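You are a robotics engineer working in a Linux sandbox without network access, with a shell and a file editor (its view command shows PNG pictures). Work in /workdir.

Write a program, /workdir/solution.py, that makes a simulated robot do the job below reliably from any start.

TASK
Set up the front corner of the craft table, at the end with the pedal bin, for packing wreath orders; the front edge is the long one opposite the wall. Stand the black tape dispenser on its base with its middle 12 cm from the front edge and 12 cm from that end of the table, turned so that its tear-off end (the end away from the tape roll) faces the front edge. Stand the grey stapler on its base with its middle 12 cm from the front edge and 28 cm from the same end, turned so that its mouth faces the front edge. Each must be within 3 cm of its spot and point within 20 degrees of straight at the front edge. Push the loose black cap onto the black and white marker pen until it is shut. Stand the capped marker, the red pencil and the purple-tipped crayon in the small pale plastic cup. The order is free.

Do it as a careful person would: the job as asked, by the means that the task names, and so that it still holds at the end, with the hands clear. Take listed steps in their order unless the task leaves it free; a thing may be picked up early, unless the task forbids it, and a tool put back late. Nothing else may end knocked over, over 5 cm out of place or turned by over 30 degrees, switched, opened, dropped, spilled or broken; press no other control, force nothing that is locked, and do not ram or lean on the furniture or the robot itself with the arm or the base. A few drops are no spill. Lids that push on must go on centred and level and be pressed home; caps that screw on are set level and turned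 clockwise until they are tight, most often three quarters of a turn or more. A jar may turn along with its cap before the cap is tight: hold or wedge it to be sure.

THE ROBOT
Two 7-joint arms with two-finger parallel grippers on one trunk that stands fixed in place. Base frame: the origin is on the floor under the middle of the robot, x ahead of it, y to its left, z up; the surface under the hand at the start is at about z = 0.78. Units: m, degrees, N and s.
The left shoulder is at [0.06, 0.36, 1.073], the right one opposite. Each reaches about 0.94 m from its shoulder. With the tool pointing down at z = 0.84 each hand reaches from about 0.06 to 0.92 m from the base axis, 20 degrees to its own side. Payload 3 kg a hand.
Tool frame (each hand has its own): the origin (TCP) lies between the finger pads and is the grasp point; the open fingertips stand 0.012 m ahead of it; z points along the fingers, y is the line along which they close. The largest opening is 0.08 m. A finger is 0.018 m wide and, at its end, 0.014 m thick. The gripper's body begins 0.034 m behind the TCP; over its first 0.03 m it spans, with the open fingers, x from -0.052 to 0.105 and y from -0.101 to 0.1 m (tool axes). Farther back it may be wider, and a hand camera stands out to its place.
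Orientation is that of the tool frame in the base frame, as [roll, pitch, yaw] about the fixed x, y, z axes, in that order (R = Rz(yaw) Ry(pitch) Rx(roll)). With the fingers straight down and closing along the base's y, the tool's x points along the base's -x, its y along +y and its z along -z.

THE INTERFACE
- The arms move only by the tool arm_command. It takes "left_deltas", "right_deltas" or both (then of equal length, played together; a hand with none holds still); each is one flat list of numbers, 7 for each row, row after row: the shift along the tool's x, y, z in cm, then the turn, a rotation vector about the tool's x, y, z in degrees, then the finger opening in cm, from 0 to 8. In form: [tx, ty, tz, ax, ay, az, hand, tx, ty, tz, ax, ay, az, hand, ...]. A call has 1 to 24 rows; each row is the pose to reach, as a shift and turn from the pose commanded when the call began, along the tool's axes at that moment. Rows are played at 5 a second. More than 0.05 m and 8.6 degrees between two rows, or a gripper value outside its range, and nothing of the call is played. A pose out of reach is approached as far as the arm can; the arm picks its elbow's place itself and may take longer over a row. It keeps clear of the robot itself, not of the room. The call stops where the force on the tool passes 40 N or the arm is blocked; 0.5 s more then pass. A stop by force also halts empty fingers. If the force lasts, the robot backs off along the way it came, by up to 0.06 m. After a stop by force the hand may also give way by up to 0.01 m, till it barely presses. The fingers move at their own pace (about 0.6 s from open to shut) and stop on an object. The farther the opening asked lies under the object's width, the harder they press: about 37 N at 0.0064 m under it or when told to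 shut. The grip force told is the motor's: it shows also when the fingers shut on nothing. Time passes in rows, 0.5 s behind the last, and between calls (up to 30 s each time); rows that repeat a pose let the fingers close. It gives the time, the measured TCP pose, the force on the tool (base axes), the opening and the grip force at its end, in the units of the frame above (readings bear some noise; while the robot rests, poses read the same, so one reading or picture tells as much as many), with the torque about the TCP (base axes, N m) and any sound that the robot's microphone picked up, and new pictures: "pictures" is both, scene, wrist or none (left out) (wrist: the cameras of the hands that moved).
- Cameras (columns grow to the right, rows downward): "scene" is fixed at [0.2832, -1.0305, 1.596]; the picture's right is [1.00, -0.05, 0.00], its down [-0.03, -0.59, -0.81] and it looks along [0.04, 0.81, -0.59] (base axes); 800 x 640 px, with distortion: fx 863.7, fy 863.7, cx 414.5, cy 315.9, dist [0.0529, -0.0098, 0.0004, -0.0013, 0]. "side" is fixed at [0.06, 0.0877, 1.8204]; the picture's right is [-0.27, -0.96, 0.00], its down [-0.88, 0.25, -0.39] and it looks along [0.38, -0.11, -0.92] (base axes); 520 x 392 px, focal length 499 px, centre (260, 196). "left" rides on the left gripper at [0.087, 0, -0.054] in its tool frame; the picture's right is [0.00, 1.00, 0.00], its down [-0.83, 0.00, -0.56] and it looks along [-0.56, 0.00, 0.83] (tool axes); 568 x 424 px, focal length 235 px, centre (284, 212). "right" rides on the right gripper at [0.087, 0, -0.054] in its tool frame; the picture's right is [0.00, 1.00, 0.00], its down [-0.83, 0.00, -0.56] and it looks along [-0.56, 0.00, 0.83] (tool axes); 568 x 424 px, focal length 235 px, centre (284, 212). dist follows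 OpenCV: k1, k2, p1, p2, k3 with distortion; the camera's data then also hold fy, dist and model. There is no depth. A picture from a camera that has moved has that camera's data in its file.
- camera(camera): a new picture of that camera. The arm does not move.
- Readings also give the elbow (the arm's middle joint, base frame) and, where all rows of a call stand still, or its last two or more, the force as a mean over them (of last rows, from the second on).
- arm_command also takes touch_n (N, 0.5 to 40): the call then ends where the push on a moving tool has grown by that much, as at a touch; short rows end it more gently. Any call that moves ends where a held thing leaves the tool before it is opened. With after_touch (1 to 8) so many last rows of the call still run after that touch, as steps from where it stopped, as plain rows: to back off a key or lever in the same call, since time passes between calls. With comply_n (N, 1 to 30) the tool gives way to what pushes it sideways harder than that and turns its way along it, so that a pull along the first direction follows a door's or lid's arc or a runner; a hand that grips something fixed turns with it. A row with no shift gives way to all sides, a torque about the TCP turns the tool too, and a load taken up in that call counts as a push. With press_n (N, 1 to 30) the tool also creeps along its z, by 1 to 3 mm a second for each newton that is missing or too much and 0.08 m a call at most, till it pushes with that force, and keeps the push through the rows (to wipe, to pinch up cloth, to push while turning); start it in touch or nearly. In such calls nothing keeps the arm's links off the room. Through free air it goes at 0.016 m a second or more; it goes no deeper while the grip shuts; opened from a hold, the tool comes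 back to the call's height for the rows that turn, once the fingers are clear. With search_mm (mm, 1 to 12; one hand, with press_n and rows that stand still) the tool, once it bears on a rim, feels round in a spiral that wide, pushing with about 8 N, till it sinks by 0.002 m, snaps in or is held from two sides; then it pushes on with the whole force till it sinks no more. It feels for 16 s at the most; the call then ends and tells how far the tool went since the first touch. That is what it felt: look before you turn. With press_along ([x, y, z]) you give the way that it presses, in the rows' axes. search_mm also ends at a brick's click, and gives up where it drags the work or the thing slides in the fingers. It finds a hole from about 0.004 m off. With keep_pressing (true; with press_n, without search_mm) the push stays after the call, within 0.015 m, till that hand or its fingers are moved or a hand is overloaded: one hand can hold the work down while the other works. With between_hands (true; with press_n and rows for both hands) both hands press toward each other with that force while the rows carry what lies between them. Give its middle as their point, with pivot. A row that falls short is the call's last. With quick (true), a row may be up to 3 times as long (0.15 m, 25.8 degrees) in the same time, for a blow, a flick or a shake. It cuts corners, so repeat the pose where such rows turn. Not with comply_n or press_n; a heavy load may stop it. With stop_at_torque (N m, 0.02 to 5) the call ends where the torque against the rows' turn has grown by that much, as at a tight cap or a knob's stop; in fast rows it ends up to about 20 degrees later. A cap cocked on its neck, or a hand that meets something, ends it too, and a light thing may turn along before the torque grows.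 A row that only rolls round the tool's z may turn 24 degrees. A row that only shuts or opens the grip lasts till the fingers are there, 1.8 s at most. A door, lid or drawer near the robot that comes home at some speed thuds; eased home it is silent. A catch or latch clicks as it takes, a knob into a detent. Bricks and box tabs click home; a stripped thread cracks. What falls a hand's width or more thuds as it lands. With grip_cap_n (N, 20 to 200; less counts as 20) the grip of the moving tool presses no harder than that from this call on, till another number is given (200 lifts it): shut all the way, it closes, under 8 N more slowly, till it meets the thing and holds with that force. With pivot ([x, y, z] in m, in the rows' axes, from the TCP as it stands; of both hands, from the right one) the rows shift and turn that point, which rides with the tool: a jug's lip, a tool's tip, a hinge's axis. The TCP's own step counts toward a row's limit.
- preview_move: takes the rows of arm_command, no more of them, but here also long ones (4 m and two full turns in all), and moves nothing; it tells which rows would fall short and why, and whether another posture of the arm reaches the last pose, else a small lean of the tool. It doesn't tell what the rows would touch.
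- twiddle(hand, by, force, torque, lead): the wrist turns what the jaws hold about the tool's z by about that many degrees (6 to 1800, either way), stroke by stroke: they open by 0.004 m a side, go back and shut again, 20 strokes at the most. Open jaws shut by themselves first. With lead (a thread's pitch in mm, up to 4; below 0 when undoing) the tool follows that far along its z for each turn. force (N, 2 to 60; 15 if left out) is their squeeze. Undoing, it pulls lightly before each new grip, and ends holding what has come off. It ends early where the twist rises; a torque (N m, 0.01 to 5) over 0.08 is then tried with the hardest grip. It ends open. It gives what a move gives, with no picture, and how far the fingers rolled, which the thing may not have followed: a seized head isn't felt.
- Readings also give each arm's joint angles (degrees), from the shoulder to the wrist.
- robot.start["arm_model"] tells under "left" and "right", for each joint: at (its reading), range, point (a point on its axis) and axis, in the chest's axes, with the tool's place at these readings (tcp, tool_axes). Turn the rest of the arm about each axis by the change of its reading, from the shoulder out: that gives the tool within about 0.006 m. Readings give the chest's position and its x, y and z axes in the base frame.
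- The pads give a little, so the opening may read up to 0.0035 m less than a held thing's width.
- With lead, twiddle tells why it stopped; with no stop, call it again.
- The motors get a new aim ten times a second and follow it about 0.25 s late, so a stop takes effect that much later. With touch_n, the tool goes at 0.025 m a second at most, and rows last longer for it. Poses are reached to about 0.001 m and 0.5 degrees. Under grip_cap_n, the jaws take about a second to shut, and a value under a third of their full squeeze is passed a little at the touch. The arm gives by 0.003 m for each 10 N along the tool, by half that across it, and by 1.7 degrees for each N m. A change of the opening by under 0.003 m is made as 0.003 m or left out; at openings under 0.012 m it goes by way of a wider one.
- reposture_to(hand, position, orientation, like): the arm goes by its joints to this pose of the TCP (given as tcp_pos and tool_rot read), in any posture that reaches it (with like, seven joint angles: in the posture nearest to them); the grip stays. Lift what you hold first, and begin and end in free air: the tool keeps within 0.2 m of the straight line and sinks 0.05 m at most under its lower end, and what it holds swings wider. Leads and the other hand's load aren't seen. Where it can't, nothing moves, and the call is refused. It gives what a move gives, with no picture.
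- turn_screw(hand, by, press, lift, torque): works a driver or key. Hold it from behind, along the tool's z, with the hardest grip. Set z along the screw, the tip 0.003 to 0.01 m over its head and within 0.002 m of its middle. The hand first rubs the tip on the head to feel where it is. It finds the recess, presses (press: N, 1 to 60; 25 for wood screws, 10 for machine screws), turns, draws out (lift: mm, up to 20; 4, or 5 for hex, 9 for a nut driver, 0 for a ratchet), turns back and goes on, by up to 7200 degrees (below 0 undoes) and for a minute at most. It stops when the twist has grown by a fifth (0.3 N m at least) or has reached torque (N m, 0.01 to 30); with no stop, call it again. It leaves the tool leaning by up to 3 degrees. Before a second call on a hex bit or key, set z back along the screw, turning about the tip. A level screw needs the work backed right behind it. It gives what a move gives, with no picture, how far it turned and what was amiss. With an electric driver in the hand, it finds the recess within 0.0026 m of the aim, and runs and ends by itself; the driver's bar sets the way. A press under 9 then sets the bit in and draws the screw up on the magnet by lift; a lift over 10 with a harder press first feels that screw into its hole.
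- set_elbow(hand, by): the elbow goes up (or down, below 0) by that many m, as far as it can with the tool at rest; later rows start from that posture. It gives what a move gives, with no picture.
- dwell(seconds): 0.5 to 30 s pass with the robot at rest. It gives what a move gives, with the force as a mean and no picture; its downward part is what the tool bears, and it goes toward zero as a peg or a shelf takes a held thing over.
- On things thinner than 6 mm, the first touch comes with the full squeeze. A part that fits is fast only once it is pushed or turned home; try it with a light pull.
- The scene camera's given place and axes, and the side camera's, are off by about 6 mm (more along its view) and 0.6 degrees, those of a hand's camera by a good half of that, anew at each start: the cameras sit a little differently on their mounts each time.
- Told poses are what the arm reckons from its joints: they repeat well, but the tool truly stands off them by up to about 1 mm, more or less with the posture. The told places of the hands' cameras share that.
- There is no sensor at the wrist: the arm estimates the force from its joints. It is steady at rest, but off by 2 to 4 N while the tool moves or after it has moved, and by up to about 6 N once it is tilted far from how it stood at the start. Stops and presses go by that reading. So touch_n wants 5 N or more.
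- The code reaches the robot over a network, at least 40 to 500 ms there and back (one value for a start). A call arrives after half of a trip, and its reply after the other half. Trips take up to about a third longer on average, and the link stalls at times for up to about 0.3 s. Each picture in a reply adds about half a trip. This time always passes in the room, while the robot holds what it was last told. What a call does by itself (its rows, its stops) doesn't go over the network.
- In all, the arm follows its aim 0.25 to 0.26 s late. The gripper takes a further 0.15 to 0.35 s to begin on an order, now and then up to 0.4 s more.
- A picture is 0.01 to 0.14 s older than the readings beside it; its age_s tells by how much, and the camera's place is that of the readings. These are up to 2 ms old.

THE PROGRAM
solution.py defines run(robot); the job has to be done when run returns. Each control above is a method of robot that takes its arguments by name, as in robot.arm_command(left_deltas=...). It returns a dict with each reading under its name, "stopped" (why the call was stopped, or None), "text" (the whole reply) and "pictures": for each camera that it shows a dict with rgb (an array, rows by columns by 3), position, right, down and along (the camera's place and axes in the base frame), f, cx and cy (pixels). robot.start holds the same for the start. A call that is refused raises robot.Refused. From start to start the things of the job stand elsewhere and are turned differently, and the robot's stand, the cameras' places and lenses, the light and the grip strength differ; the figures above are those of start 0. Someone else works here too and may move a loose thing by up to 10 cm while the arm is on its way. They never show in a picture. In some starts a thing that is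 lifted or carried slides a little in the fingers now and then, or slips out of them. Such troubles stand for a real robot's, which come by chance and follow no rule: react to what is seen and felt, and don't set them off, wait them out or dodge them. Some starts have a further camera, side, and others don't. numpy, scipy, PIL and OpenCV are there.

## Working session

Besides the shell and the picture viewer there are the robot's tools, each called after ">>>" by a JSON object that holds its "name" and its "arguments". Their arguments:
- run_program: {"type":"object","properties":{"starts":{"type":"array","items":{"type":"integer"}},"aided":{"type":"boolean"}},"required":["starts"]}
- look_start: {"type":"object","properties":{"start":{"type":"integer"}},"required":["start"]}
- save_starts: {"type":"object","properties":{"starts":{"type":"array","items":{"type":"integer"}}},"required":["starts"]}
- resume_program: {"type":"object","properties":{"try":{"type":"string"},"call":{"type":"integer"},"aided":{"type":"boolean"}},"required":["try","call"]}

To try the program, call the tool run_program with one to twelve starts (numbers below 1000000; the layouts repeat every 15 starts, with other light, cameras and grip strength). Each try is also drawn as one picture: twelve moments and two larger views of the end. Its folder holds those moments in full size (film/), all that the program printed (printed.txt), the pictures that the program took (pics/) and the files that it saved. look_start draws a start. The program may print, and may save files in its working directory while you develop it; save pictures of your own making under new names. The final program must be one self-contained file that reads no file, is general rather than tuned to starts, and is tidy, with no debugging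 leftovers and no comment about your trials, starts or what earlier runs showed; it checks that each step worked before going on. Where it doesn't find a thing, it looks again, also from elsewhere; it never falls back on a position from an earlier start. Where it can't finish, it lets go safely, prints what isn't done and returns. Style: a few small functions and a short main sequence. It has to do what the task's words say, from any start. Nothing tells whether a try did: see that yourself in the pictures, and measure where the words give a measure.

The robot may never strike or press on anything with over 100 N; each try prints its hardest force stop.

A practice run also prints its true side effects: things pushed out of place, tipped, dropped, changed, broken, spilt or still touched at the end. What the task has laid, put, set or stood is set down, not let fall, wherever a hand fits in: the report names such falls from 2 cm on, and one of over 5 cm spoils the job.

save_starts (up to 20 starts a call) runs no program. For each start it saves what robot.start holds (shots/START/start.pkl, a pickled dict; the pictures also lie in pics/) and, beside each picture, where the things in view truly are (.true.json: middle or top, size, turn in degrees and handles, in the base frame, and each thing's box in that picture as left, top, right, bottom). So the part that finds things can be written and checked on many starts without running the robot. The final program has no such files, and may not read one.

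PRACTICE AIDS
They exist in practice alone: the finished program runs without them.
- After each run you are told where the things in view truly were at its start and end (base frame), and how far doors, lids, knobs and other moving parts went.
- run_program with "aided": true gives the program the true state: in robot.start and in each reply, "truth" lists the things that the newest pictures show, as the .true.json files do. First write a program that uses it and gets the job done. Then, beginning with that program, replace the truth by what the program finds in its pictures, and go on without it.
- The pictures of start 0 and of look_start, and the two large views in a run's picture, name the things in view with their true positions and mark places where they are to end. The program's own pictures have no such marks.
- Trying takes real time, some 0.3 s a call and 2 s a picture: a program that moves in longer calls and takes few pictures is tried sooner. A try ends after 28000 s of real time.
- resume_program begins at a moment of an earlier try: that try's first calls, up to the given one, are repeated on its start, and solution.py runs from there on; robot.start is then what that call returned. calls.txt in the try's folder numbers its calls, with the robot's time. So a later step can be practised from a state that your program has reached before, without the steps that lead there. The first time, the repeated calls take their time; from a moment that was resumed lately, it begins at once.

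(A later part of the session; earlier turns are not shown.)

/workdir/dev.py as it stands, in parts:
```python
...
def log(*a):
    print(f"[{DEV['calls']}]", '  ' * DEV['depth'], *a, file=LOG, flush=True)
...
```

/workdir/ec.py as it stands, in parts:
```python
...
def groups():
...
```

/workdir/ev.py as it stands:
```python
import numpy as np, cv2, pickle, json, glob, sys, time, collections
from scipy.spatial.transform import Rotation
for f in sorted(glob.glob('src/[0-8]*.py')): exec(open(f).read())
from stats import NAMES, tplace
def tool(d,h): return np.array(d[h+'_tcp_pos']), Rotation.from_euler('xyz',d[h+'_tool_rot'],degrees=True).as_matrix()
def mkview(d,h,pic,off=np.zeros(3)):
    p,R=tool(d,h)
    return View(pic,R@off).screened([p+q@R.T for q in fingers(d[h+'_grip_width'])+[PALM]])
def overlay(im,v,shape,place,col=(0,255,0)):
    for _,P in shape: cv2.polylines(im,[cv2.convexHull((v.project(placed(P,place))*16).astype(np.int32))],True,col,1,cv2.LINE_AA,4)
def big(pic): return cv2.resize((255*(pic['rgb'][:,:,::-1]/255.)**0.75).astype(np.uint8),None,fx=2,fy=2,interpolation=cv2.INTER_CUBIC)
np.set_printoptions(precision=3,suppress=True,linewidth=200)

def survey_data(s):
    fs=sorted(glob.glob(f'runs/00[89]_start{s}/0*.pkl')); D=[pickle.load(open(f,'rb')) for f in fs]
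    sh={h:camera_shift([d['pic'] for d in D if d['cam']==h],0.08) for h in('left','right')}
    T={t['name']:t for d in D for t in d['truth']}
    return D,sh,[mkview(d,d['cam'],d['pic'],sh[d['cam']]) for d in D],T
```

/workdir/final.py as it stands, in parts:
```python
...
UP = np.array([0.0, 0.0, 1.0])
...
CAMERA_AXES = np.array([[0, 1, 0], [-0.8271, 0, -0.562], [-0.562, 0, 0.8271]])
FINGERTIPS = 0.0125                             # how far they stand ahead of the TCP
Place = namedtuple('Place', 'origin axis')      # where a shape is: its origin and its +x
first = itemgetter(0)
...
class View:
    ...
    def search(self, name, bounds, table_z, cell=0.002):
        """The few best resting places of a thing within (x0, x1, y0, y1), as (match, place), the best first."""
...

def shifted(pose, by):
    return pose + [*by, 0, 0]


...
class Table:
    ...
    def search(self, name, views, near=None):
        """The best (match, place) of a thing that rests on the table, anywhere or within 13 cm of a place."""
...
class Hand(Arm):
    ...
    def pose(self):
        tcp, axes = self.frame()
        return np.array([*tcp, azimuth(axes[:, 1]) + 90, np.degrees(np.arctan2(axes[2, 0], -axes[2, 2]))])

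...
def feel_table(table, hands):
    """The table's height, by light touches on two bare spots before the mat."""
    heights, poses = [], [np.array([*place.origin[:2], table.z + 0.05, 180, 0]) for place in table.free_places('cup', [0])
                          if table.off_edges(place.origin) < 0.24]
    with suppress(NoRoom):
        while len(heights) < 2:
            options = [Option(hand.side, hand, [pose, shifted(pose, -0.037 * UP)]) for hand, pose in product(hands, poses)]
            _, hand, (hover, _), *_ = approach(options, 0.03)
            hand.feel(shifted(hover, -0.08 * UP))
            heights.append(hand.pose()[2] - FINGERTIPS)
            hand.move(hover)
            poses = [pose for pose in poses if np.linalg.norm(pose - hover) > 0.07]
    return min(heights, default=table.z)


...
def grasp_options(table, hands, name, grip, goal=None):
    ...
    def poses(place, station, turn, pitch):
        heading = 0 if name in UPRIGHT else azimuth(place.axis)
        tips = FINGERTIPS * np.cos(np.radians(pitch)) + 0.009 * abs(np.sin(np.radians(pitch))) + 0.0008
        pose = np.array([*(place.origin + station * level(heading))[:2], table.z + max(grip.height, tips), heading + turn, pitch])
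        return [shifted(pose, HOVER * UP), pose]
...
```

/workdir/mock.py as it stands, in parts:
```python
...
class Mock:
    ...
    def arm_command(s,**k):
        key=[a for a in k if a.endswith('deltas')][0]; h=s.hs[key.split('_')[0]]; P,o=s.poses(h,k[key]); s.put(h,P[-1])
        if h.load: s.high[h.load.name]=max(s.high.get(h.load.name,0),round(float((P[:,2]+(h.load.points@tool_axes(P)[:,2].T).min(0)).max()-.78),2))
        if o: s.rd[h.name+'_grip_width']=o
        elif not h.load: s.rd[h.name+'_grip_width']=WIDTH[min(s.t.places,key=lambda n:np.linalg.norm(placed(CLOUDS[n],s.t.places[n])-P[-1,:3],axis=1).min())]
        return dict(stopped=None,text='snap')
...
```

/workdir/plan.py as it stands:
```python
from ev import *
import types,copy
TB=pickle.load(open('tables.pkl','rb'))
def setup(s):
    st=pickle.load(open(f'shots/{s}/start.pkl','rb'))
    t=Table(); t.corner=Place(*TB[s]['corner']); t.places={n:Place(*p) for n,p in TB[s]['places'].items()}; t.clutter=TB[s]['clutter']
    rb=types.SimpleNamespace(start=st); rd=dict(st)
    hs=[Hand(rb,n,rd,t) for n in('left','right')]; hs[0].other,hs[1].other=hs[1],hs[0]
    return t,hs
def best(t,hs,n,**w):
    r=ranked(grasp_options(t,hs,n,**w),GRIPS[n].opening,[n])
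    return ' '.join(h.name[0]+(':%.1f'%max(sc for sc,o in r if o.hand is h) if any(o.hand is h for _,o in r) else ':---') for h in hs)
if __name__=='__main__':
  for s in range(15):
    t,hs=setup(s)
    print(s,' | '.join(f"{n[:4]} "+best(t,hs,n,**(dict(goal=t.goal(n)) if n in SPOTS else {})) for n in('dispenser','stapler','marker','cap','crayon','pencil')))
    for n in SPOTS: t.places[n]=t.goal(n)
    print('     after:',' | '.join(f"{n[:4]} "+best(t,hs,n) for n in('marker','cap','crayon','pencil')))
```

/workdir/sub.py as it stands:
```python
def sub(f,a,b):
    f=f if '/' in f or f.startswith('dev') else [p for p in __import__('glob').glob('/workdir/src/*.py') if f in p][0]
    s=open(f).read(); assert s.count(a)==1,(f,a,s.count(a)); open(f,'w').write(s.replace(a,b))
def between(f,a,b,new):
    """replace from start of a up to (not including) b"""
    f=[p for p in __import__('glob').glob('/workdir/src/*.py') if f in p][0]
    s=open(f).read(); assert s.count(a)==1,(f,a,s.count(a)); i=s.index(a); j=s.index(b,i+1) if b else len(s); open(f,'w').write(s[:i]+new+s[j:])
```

>>> {"name": "resume_program", "arguments": {"try": "036_start21", "call": 142, "aided": true}}

```text
start 21: the program ran to its end; ended at 1387 s after 389 calls; force stops 1, the hardest at 40 N; side effects: none; picture: runs/037_start21/film.png
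truly, at the start (base frame, m): marker pen middle [0.491, -0.11, 0.789], turned 0.0 degrees; glue stick cup middle [0.551, -0.204, 0.81], turned 113.0 degrees; pencil middle [0.304, 0.159, 0.784], turned -94.0 degrees; crayon middle [0.405, 0.322, 0.784], turned 92.0 degrees; tape dispenser middle [0.43, 0.0, 0.816], turned -120.0 degrees; craft table right corner top [0.38, -0.21, 0.78], turned -90.0 degrees; stapler middle [0.302, 0.341, 0.796], turned -90.0 degrees; marker pen cap middle [0.49, -0.31, 0.802], turned -90.0 degrees; small bowl middle [0.66, -0.18, 0.801], turned -90.0 degrees; bead jar lid middle [0.765, -0.255, 0.859], turned -90.0 degrees; sponge middle [0.68, -0.34, 0.796]; bead jar middle [0.765, -0.255, 0.821], turned -90.0 degrees; plywood plaque middle [0.8, -0.02, 0.783], turned -86.0 degrees; brush water jar middle [0.82, -0.36, 0.822], turned -90.0 degrees; welcome sign middle [0.763, 0.472, 0.801], turned -84.0 degrees; paint dish middle [0.835, -0.16, 0.793], turned -90.0 degrees
truly, at the end (base frame, m): marker pen middle [0.625, 0.322, 0.791], turned -6.0 degrees; glue stick cup middle [0.551, -0.205, 0.81], turned 113.0 degrees; pencil middle [0.54, -0.223, 0.86], turned 53.0 degrees; crayon middle [0.544, -0.212, 0.823], turned 93.0 degrees; tape dispenser middle [0.373, -0.307, 0.816], turned 0.0 degrees; craft table right corner top [0.38, -0.21, 0.78], turned -90.0 degrees; stapler middle [0.37, -0.146, 0.796], turned 0.0 degrees
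truly, parts that move: stapler arm turns from 0 (shut) to 9 (open) degrees: -0 at the start, -0 to -0 on the way, -0 at the end
Setback: the cap is not to be seen
Setback: the fallen cap is not where it was
Setback: the crayon slipped out of the fingers
Setback: the cap is not to be seen
Setback: the cap is not to be seen
Setback: the cap is not to be seen
Setback: the cap is not to be seen
Not done: the capped marker is not in its place.
Done: the dispenser is in its place.
Done: the stapler is in its place.
Done: the crayon is in its place.
Done: the pencil is in its place.
cpu 400 calls 388 MB 461
```

```bash
cd /workdir; python3 - <<'E'
import glob,re,numpy as np
for f in sorted(glob.glob('runs/01[4679]_*/log.txt')+glob.glob('runs/02[036]_*/log.txt')+glob.glob('runs/032_*/log.txt')):
    last={}; held=set(); cur=None; c=None; out=[]
    for l in open(f):
        m=re.search(r'stock [\d.]+ \[ *([-\d.]+) +([-\d.]+)',l)
        if m: c=np.array([float(m[1]),float(m[2])])
        m=re.search(r'> fetch (.+)',l)
        if m: cur=m[1].split()[-1]
        m=re.search(r'grip \w+ 0 ([\d.]+)',l)
        if m and float(m[1])>.003: held.add(cur)
        m=re.search(r'truth (\w+) \[([-\d.]+), ([-\d.]+), ([-\d.]+)\] ([-\d.]+)',l)
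        if m:
            n=m[1]; p=np.array([float(x) for x in m.groups()[1:]])
            if n in last and n not in held and np.linalg.norm(p[:2]-last[n][:2])>.02 and abs(p[2]-last[n][2])<.004 and p[2]<.82: out.append((n,last[n],p))
            last[n]=p
            if p[2]<.82 and n in('dispenser','stapler'): held.discard(n)
    for n,a,b in out: print(f[5:-8].ljust(14),n.ljust(10),(a[:2]-c).round(2),(b[:2]-c).round(2),round(np.linalg.norm(a[:2]-b[:2]),3),round(b[3]-a[3]))
E
```

```text
014_start3     dispenser  [0.12 0.12] [0.11 0.18] 0.064 4
016_start12    pencil     [0.02 0.51] [0.11 0.5 ] 0.092 -1
016_start9     crayon     [0.17 0.75] [0.21 0.82] 0.081 3
017_start14    dispenser  [0.2 0.5] [0.17 0.55] 0.059 -2
017_start9     dispenser  [0.19 0.49] [0.22 0.44] 0.06 -2
019_start31    stapler    [0.12 0.75] [0.14 0.81] 0.061 1
019_start36    cup        [0.31 0.22] [0.3  0.27] 0.042 -15
020_start39    crayon     [0.17 0.75] [0.23 0.78] 0.067 1
020_start40    cup        [0.31 0.35] [0.31 0.4 ] 0.044 -12
023_start51    dispenser  [0.18 0.43] [0.15 0.36] 0.079 0
023_start52    crayon     [0.1  0.61] [0.12 0.51] 0.101 -17
023_start55    pencil     [0.05 0.41] [0.09 0.46] 0.071 3
026_start57    pencil     [0.02 0.5 ] [0.03 0.43] 0.078 0
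026_start62    pencil     [0.05 0.41] [0.12 0.43] 0.069 3
026_start67    dispenser  [0.22 0.47] [0.17 0.51] 0.065 -12
032_start2025  stapler    [0.09 0.74] [0.07 0.81] 0.075 -4
032_start2083  dispenser  [0.18 0.43] [0.21 0.49] 0.067 0
```

```bash
cd /workdir; tail -32 runs/024_start53/solution.py; cat runs/024_start53/printed.txt | cut -c1-200 | head -40; tail -28 runs/025_start39/solution.py; cat runs/025_start39/printed.txt | cut -c1-200 | head -30
```

```text
import numpy as np
def run(robot):
    o=robot.start; z0=o['left_tcp_pos'][2]
    def go(z,stride,**kw):
        d=(o['left_tcp_pos'][2]-z)*100; n=min(24,max(1,int(abs(d)/stride+.999))); d=np.clip(d,-24*stride,24*stride)
        return robot.arm_command(left_deltas=sum([[0,0,d*(k+1)/n,0,0,0,3] for k in range(n)]+[[0,0,d,0,0,0,3]]*(not kw),[]),**kw)
    for stride,tn in ((.14,6),(.07,6),(.3,6)):
      for lead in (1,3,5,7,10,14):
        o=go(.7925+lead/1000,1); t=o['clock']; z=o['left_tcp_pos'][2]
        o=go(.77,stride,touch_n=tn)
        print(stride,lead,round(z,4),o['left_tcp_pos'][2],round(o['clock']-t,1),o['left_force'][2],(o['stopped'] or '')[11:75])
        o=go(.81,1)
0.14 1 0.7937 0.7922 1.5 1.0 row 4 (left hand): the force on the tool changed by as much as w
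0.14 3 0.7958 0.792 1.8 0.3 row 5 (left hand): the force on the tool changed by as much as w
0.14 5 0.7982 0.7922 2.0 2.1 row 7 (left hand): the force on the tool passed its limit at 40 
0.14 7 0.7999 0.7923 2.4 0.6 row 9 (left hand): the force on the tool changed by as much as w
0.14 10 0.8026 0.7922 2.5 2.1 row 10 (left hand): the force on the tool passed its limit at 40
0.14 14 0.8066 0.7923 3.3 0.1 row 13 (left hand): the force on the tool changed by as much as 
0.07 1 0.794 0.7923 1.8 -0.1 row 6 (left hand): the force on the tool changed by as much as w
0.07 3 0.7961 0.7923 2.3 0.9 row 9 (left hand): the force on the tool passed its limit at 40 
0.07 5 0.7975 0.7922 3.0 0.4 row 12 (left hand): the force on the tool changed by as much as 
0.07 7 0.7991 0.7923 3.7 0.3 row 15 (left hand): the force on the tool changed by as much as 
0.07 10 0.8028 0.7921 4.6 -0.2 row 20 (left hand): the force on the tool changed by as much as 
0.07 14 0.807 0.7921 5.6 0.6 row 24 (left hand): the force on the tool changed by as much as 
0.3 1 0.7929 0.7924 1.0 -0.3 row 2 (left hand): the force on the tool passed its limit at 40 
0.3 3 0.7955 0.7921 1.3 0.5 row 4 (left hand): the force on the tool changed by as much as w
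0.3 5 0.7978 0.7922 1.4 2.2 row 4 (left hand): the force on the tool changed by as much as w
0.3 7 0.7993 0.7922 1.3 1.7 row 4 (left hand): the force on the tool passed its limit at 40 
0.3 10 0.8021 0.7923 1.8 0.5 row 6 (left hand): the force on the tool changed by as much as w
0.3 14 0.8067 0.7923 2.0 2.3 row 7 (left hand): the force on the tool passed its limit at 40 
import numpy as np
def run(robot):
    o=robot.start; print(o['left_tcp_pos'],o['left_force'],o['left_grip_width'])
    for k in range(4):
        o=robot.arm_command(left_deltas=sum([[0,0,.1405*(k+1),0,0,0,3] for k in range(24)],[]),touch_n=6)
        print(o['left_tcp_pos'],o['left_force'],o['stopped'])
    c=robot.camera(camera='left')
[0.5185, 0.3194, 0.8297] [1.0, -0.5, -0.5] 0.0302
[0.5189, 0.3195, 0.8001] [1.0, 1.0, 0.6] stopped in row 24 (left hand): the force on the tool changed by as much as was asked; the commanded pose now lies on the row's line, as far along as the tool g
[0.5192, 0.3194, 0.8001] [0.6, 2.2, 1.3] stopped in row 3 (left hand): the force on the tool changed by as much as was asked; the commanded pose now lies on the row's line, as far along as the tool go
[0.5192, 0.3191, 0.8] [-0.3, 2.1, 2.1] stopped in row 4 (left hand): the force on the tool changed by as much as was asked; the commanded pose now lies on the row's line, as far along as the tool got
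[0.5192, 0.3196, 0.8001] [1.3, 1.0, 2.8] stopped in row 3 (left hand): the force on the tool changed by as much as was asked; the commanded pose now lies on the row's line, as far along as the tool go
```

```bash
cd /workdir; cat > solution.py <<'E'
import numpy as np
from scipy.spatial.transform import Rotation as R
def run(robot):
    o=robot.start
    def go(z,stride,op,**kw):
        A=R.from_euler('xyz',o['left_tool_rot'],degrees=True).as_matrix()
        d=(o['left_tcp_pos'][2]-z)*100; n=min(24,max(1,int(abs(d)/stride+.999))); d=np.clip(d,-24*stride,24*stride)
        row=lambda d:[*map(float,np.array([0,0,-d])@A),0,0,0,op]
        return robot.arm_command(left_deltas=sum([row(d*(k+1)/n) for k in range(n)]+[row(d)]*(not kw),[]),**kw)
    for turn,op in ((0,3),(0,0),(0,8),(15,3),(0,0),(15,3),(0,0)):
        o=go(.83,1,op)
        if turn: o=robot.arm_command(left_deltas=sum([[0,0,0,0,turn*k/3,0,op] for k in (1,2,3,3)],[]))
        out=[]
        for lead in (3,4,5,6,7,8,9,10,11,12,13,14):
            o=go(.795+lead/1000,1,op)
            o=go(.775,.14,op,touch_n=6)
            out.append(('X' if 'limit' in (o['stopped'] or '') else '')+str(round(o['left_tcp_pos'][2]*1e4)-7900))
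        print(o['left_tool_rot'],op,*out)
    o=go(.85,1,3)
E
```

```text
(no output)
```

>>> {"name": "resume_program", "arguments": {"try": "023_start53", "call": 26}}

```text
start 53: the program ran to its end; ended at 394 s after 178 calls; force stops 12, the hardest at 40 N; side effects: none; picture: runs/038_start53/film.png
truly, at the start (base frame, m): marker pen middle [0.491, 0.04, 0.789], turned 0.0 degrees; glue stick cup middle [0.555, 0.159, 0.81], turned -15.0 degrees; pencil middle [0.262, 0.139, 0.784], turned 88.0 degrees; crayon middle [0.408, 0.375, 0.784], turned 132.0 degrees; tape dispenser middle [0.43, 0.15, 0.816], turned -120.0 degrees; craft table right corner top [0.38, -0.06, 0.78], turned -90.0 degrees; stapler middle [0.5, 0.491, 0.796], turned -90.0 degrees; bead jar lid middle [0.765, -0.105, 0.859], turned -90.0 degrees; bead jar middle [0.765, -0.105, 0.821], turned -90.0 degrees; sponge middle [0.68, -0.19, 0.796]; small bowl middle [0.66, -0.03, 0.801], turned -90.0 degrees; marker pen cap middle [0.49, -0.16, 0.802], turned -90.0 degrees; brush water jar middle [0.82, -0.21, 0.822], turned -90.0 degrees; stapler arm middle [0.5, 0.489, 0.821], turned to -0.0 degrees (shut 0.0, open 9.0); paint dish middle [0.835, -0.01, 0.793], turned -90.0 degrees; craft brush middle [0.94, -0.149, 0.784], turned -87.0 degrees
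truly, at the end (base frame, m): marker pen middle [0.491, 0.04, 0.789], turned 0.0 degrees; glue stick cup middle [0.555, 0.159, 0.81], turned -15.0 degrees; pencil middle [0.262, 0.139, 0.784], turned 88.0 degrees; crayon middle [0.408, 0.375, 0.784], turned 132.0 degrees; tape dispenser middle [0.43, 0.15, 0.816], turned -120.0 degrees; craft table right corner top [0.38, -0.06, 0.78], turned -90.0 degrees; stapler middle [0.5, 0.491, 0.796], turned -90.0 degrees; stapler arm middle [0.5, 0.489, 0.821], turned to -0.0 degrees (shut 0.0, open 9.0); welcome sign middle [0.763, 0.622, 0.801], turned -84.0 degrees
truly, parts that move: stapler arm turns from 0 (shut) to 9 (open) degrees: -0 at the start, -0 to -0 on the way, -0 at the end
[180.0, 0.2, -179.8] 3 21 21 X25 20 23 24 X23 23 X22 24 23 22
[-180.0, 0.0, -179.8] 0 22 21 X21 23 24 X22 X21 X22 24 23 22 23
[-180.0, 0.1, -179.8] 8 20 23 X23 X25 X22 X23 23 23 23 22 24 X24
[-179.8, -14.9, -179.8] 3 43 40 42 42 41 43 43 44 40 41 43 44
[-179.8, -15.0, -179.8] 0 42 43 42 41 41 40 40 42 41 42 41 42
[-179.9, -29.8, -179.6] 3 50 49 51 51 50 50 51 50 48 49 50 50
[-179.9, -29.8, -179.6] 0 52 50 50 50 49 51 49 48 49 53 51 48
```

```bash
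cd /workdir; python3 - <<'E'
from sub import *
sub('head',"FINGERTIPS = 0.0125                             # how far they stand ahead of the TCP\n","")
sub('reach','''def shifted(pose, by):''','''def tip_depth(pitch):
    """How far the fingertips stand below the TCP."""
    return 0.0125 * np.cos(np.radians(pitch)) + 0.009 * abs(np.sin(np.radians(pitch)))


def shifted(pose, by):''')
sub('steps','''    """The table's height, by light touches on two bare spots before the mat."""''','''    """The table's height, by light touches with the fingertips' edges on two bare spots before the mat."""''')
sub('steps',"table.z + 0.05, 180, 0])","table.z + 0.05, 180, 15])")
sub('steps',"shifted(pose, -0.037 * UP)","shifted(pose, -0.035 * UP)")
sub('steps',"hand.pose()[2] - FINGERTIPS)","hand.pose()[2] - tip_depth(hand.pose()[4]))")
sub('steps',"FINGERTIPS * np.cos(np.radians(pitch)) + 0.009 * abs(np.sin(np.radians(pitch))) + 0.0008","tip_depth(pitch) + 0.0008")
E
grep -n FINGERTIPS src/*.py *.py | grep -v "final.py\|solution.py"; cp -r src src_pretidy; cat mock.py
```

```text
# kinematic mock: python3 mock.py first last seed spread [order]
import sys
from plan import *
class Refused(Exception): pass
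class Mock:
    Refused=Refused
    def __init__(s,t,hs): s.t,s.hs,s.rd=t,{h.name:h for h in hs},hs[0].readings; s.high={}; s.n=0
    def poses(s,h,rows):
        tcp,ax=h.frame(); r=np.reshape(rows,(-1,7)); P=tcp+r[:,:3]/100@ax.T; R=ax@Rotation.from_rotvec(r[:,3:6],degrees=True).as_matrix()
        return np.array([[*p,azimuth(a[:,1])+90,np.degrees(np.arctan2(a[2,0],-a[2,2]))] for p,a in zip(P,R)]),r[-1,6]/100
    def put(s,h,pose):
        s.rd[h.name+'_tcp_pos']=pose[:3]; s.rd[h.name+'_tool_rot']=[180,-pose[4],pose[3]]; s.rd[h.name+'_joint angles']=np.zeros(7)
    def preview_move(s,**k):
        (key,rows),=k.items(); h=s.hs[key.split('_')[0]]
        return dict(text='every row is in reach' if h.solve(s.poses(h,rows)[0])[1].min()>-1 else 'no')
    def arm_command(s,**k):
        key=[a for a in k if a.endswith('deltas')][0]; h=s.hs[key.split('_')[0]]; P,o=s.poses(h,k[key]); s.put(h,P[-1])
        if h.load: s.high[h.load.name]=max(s.high.get(h.load.name,0),round(float((P[:,2]+(h.load.points@tool_axes(P)[:,2].T).min(0)).max()-.78),2))
        if o: s.rd[h.name+'_grip_width']=o
        elif not h.load: s.rd[h.name+'_grip_width']=WIDTH[min(s.t.places,key=lambda n:np.linalg.norm(placed(CLOUDS[n],s.t.places[n])-P[-1,:3],axis=1).min())]
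        return dict(stopped=None,text='snap')
    def reposture_to(s,hand,position,orientation,like):
        s.rd[hand+'_tcp_pos']=position; s.rd[hand+'_tool_rot']=orientation; s.rd[hand+'_joint angles']=np.zeros(7)
        if s.hs[hand].load: s.high['unwound']=s.hs[hand].load.name
        return {}
import ev
G=ev.__dict__
Hand.check_load=lambda s:None; Hand.look=lambda s:None; Table.find=lambda s,n,v:True
G['look_from_side']=lambda t,hs,n: G['look_at'](hs,t.places[n].origin+.03*UP,azimuth(t.places[n].axis)+np.array([70,90,110,250,270,290]),-50,.25)
def fic(t,n,v):
    cup=t.places['cup']; p=t.places[n]; end=int(p.axis[2]<0); up=p.axis*(-1)**end; d=(p.origin-cup.origin+up*.1)[:2]; d/=np.linalg.norm(d)
    if n=='capped marker': t.places[n]=in_cup(n,cup,-d,d,end)
    t.seen_in_cup.add(n); return True
Table.find_in_cup=fic
def trial(s,seed,spread,order):
    t,hs=setup(s); rb=Mock(t,hs); rng=np.random.default_rng(seed*100+s); moved=''
    for h in hs: h.robot=rb
    if spread:
        for n in rng.choice(list(t.places),2,replace=False):
            for _ in range(50):
                p=t.places[n]; q=Place(p.origin+level(rng.uniform(0,360))*rng.uniform(.03,spread),Rotation.from_rotvec(UP*rng.normal(0,.4)).apply(p.axis))
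                if t.clears(placed(CLOUDS[n],q),.012,[n]) and t.off_edges(placed(CLOUDS[n],q)).min()>0: t.places[n]=q; moved+=n+' '; break
    out=[]; todo=list(order); fails=0
    while todo and fails<5:
        n=todo.pop(0)
        try: G['JOBS'][n](t,hs,n)
        except Setback as e:
            out.append(f'{n}: {e} @'+'/'.join(f.name for f in traceback.extract_tb(e.__traceback__)[2:4])); todo.insert(1,n); fails+=1
            for h in hs:
                if h.load:
                    try: G['put_aside'](t,h)
                    except Setback: out.append('STUCK'); fails=9
        if not todo: todo=[n for n in order if not t.is_done(n)]
    print(s,moved,'OK' if not todo else 'FAIL',' '.join(f'{k[:4]} {v}' for k,v in rb.high.items()),rb.aside if hasattr(rb,'aside') else '',list(dict.fromkeys(out)),flush=True)
    return t,hs
import traceback
_pa=G['put_aside']
def pa(t,h,*a): h.robot.aside=getattr(h.robot,'aside',[])+[h.load.name]; _pa(t,h,*a)
G['put_aside']=pa
if __name__=='__main__':
    a=sys.argv; order=list(JOBS)
    if len(a)>5: order=[order[int(k)] for k in a[5]]
    for s in range(int(a[1]),int(a[2])+1): trial(s,int(a[3]),float(a[4]),order)
```

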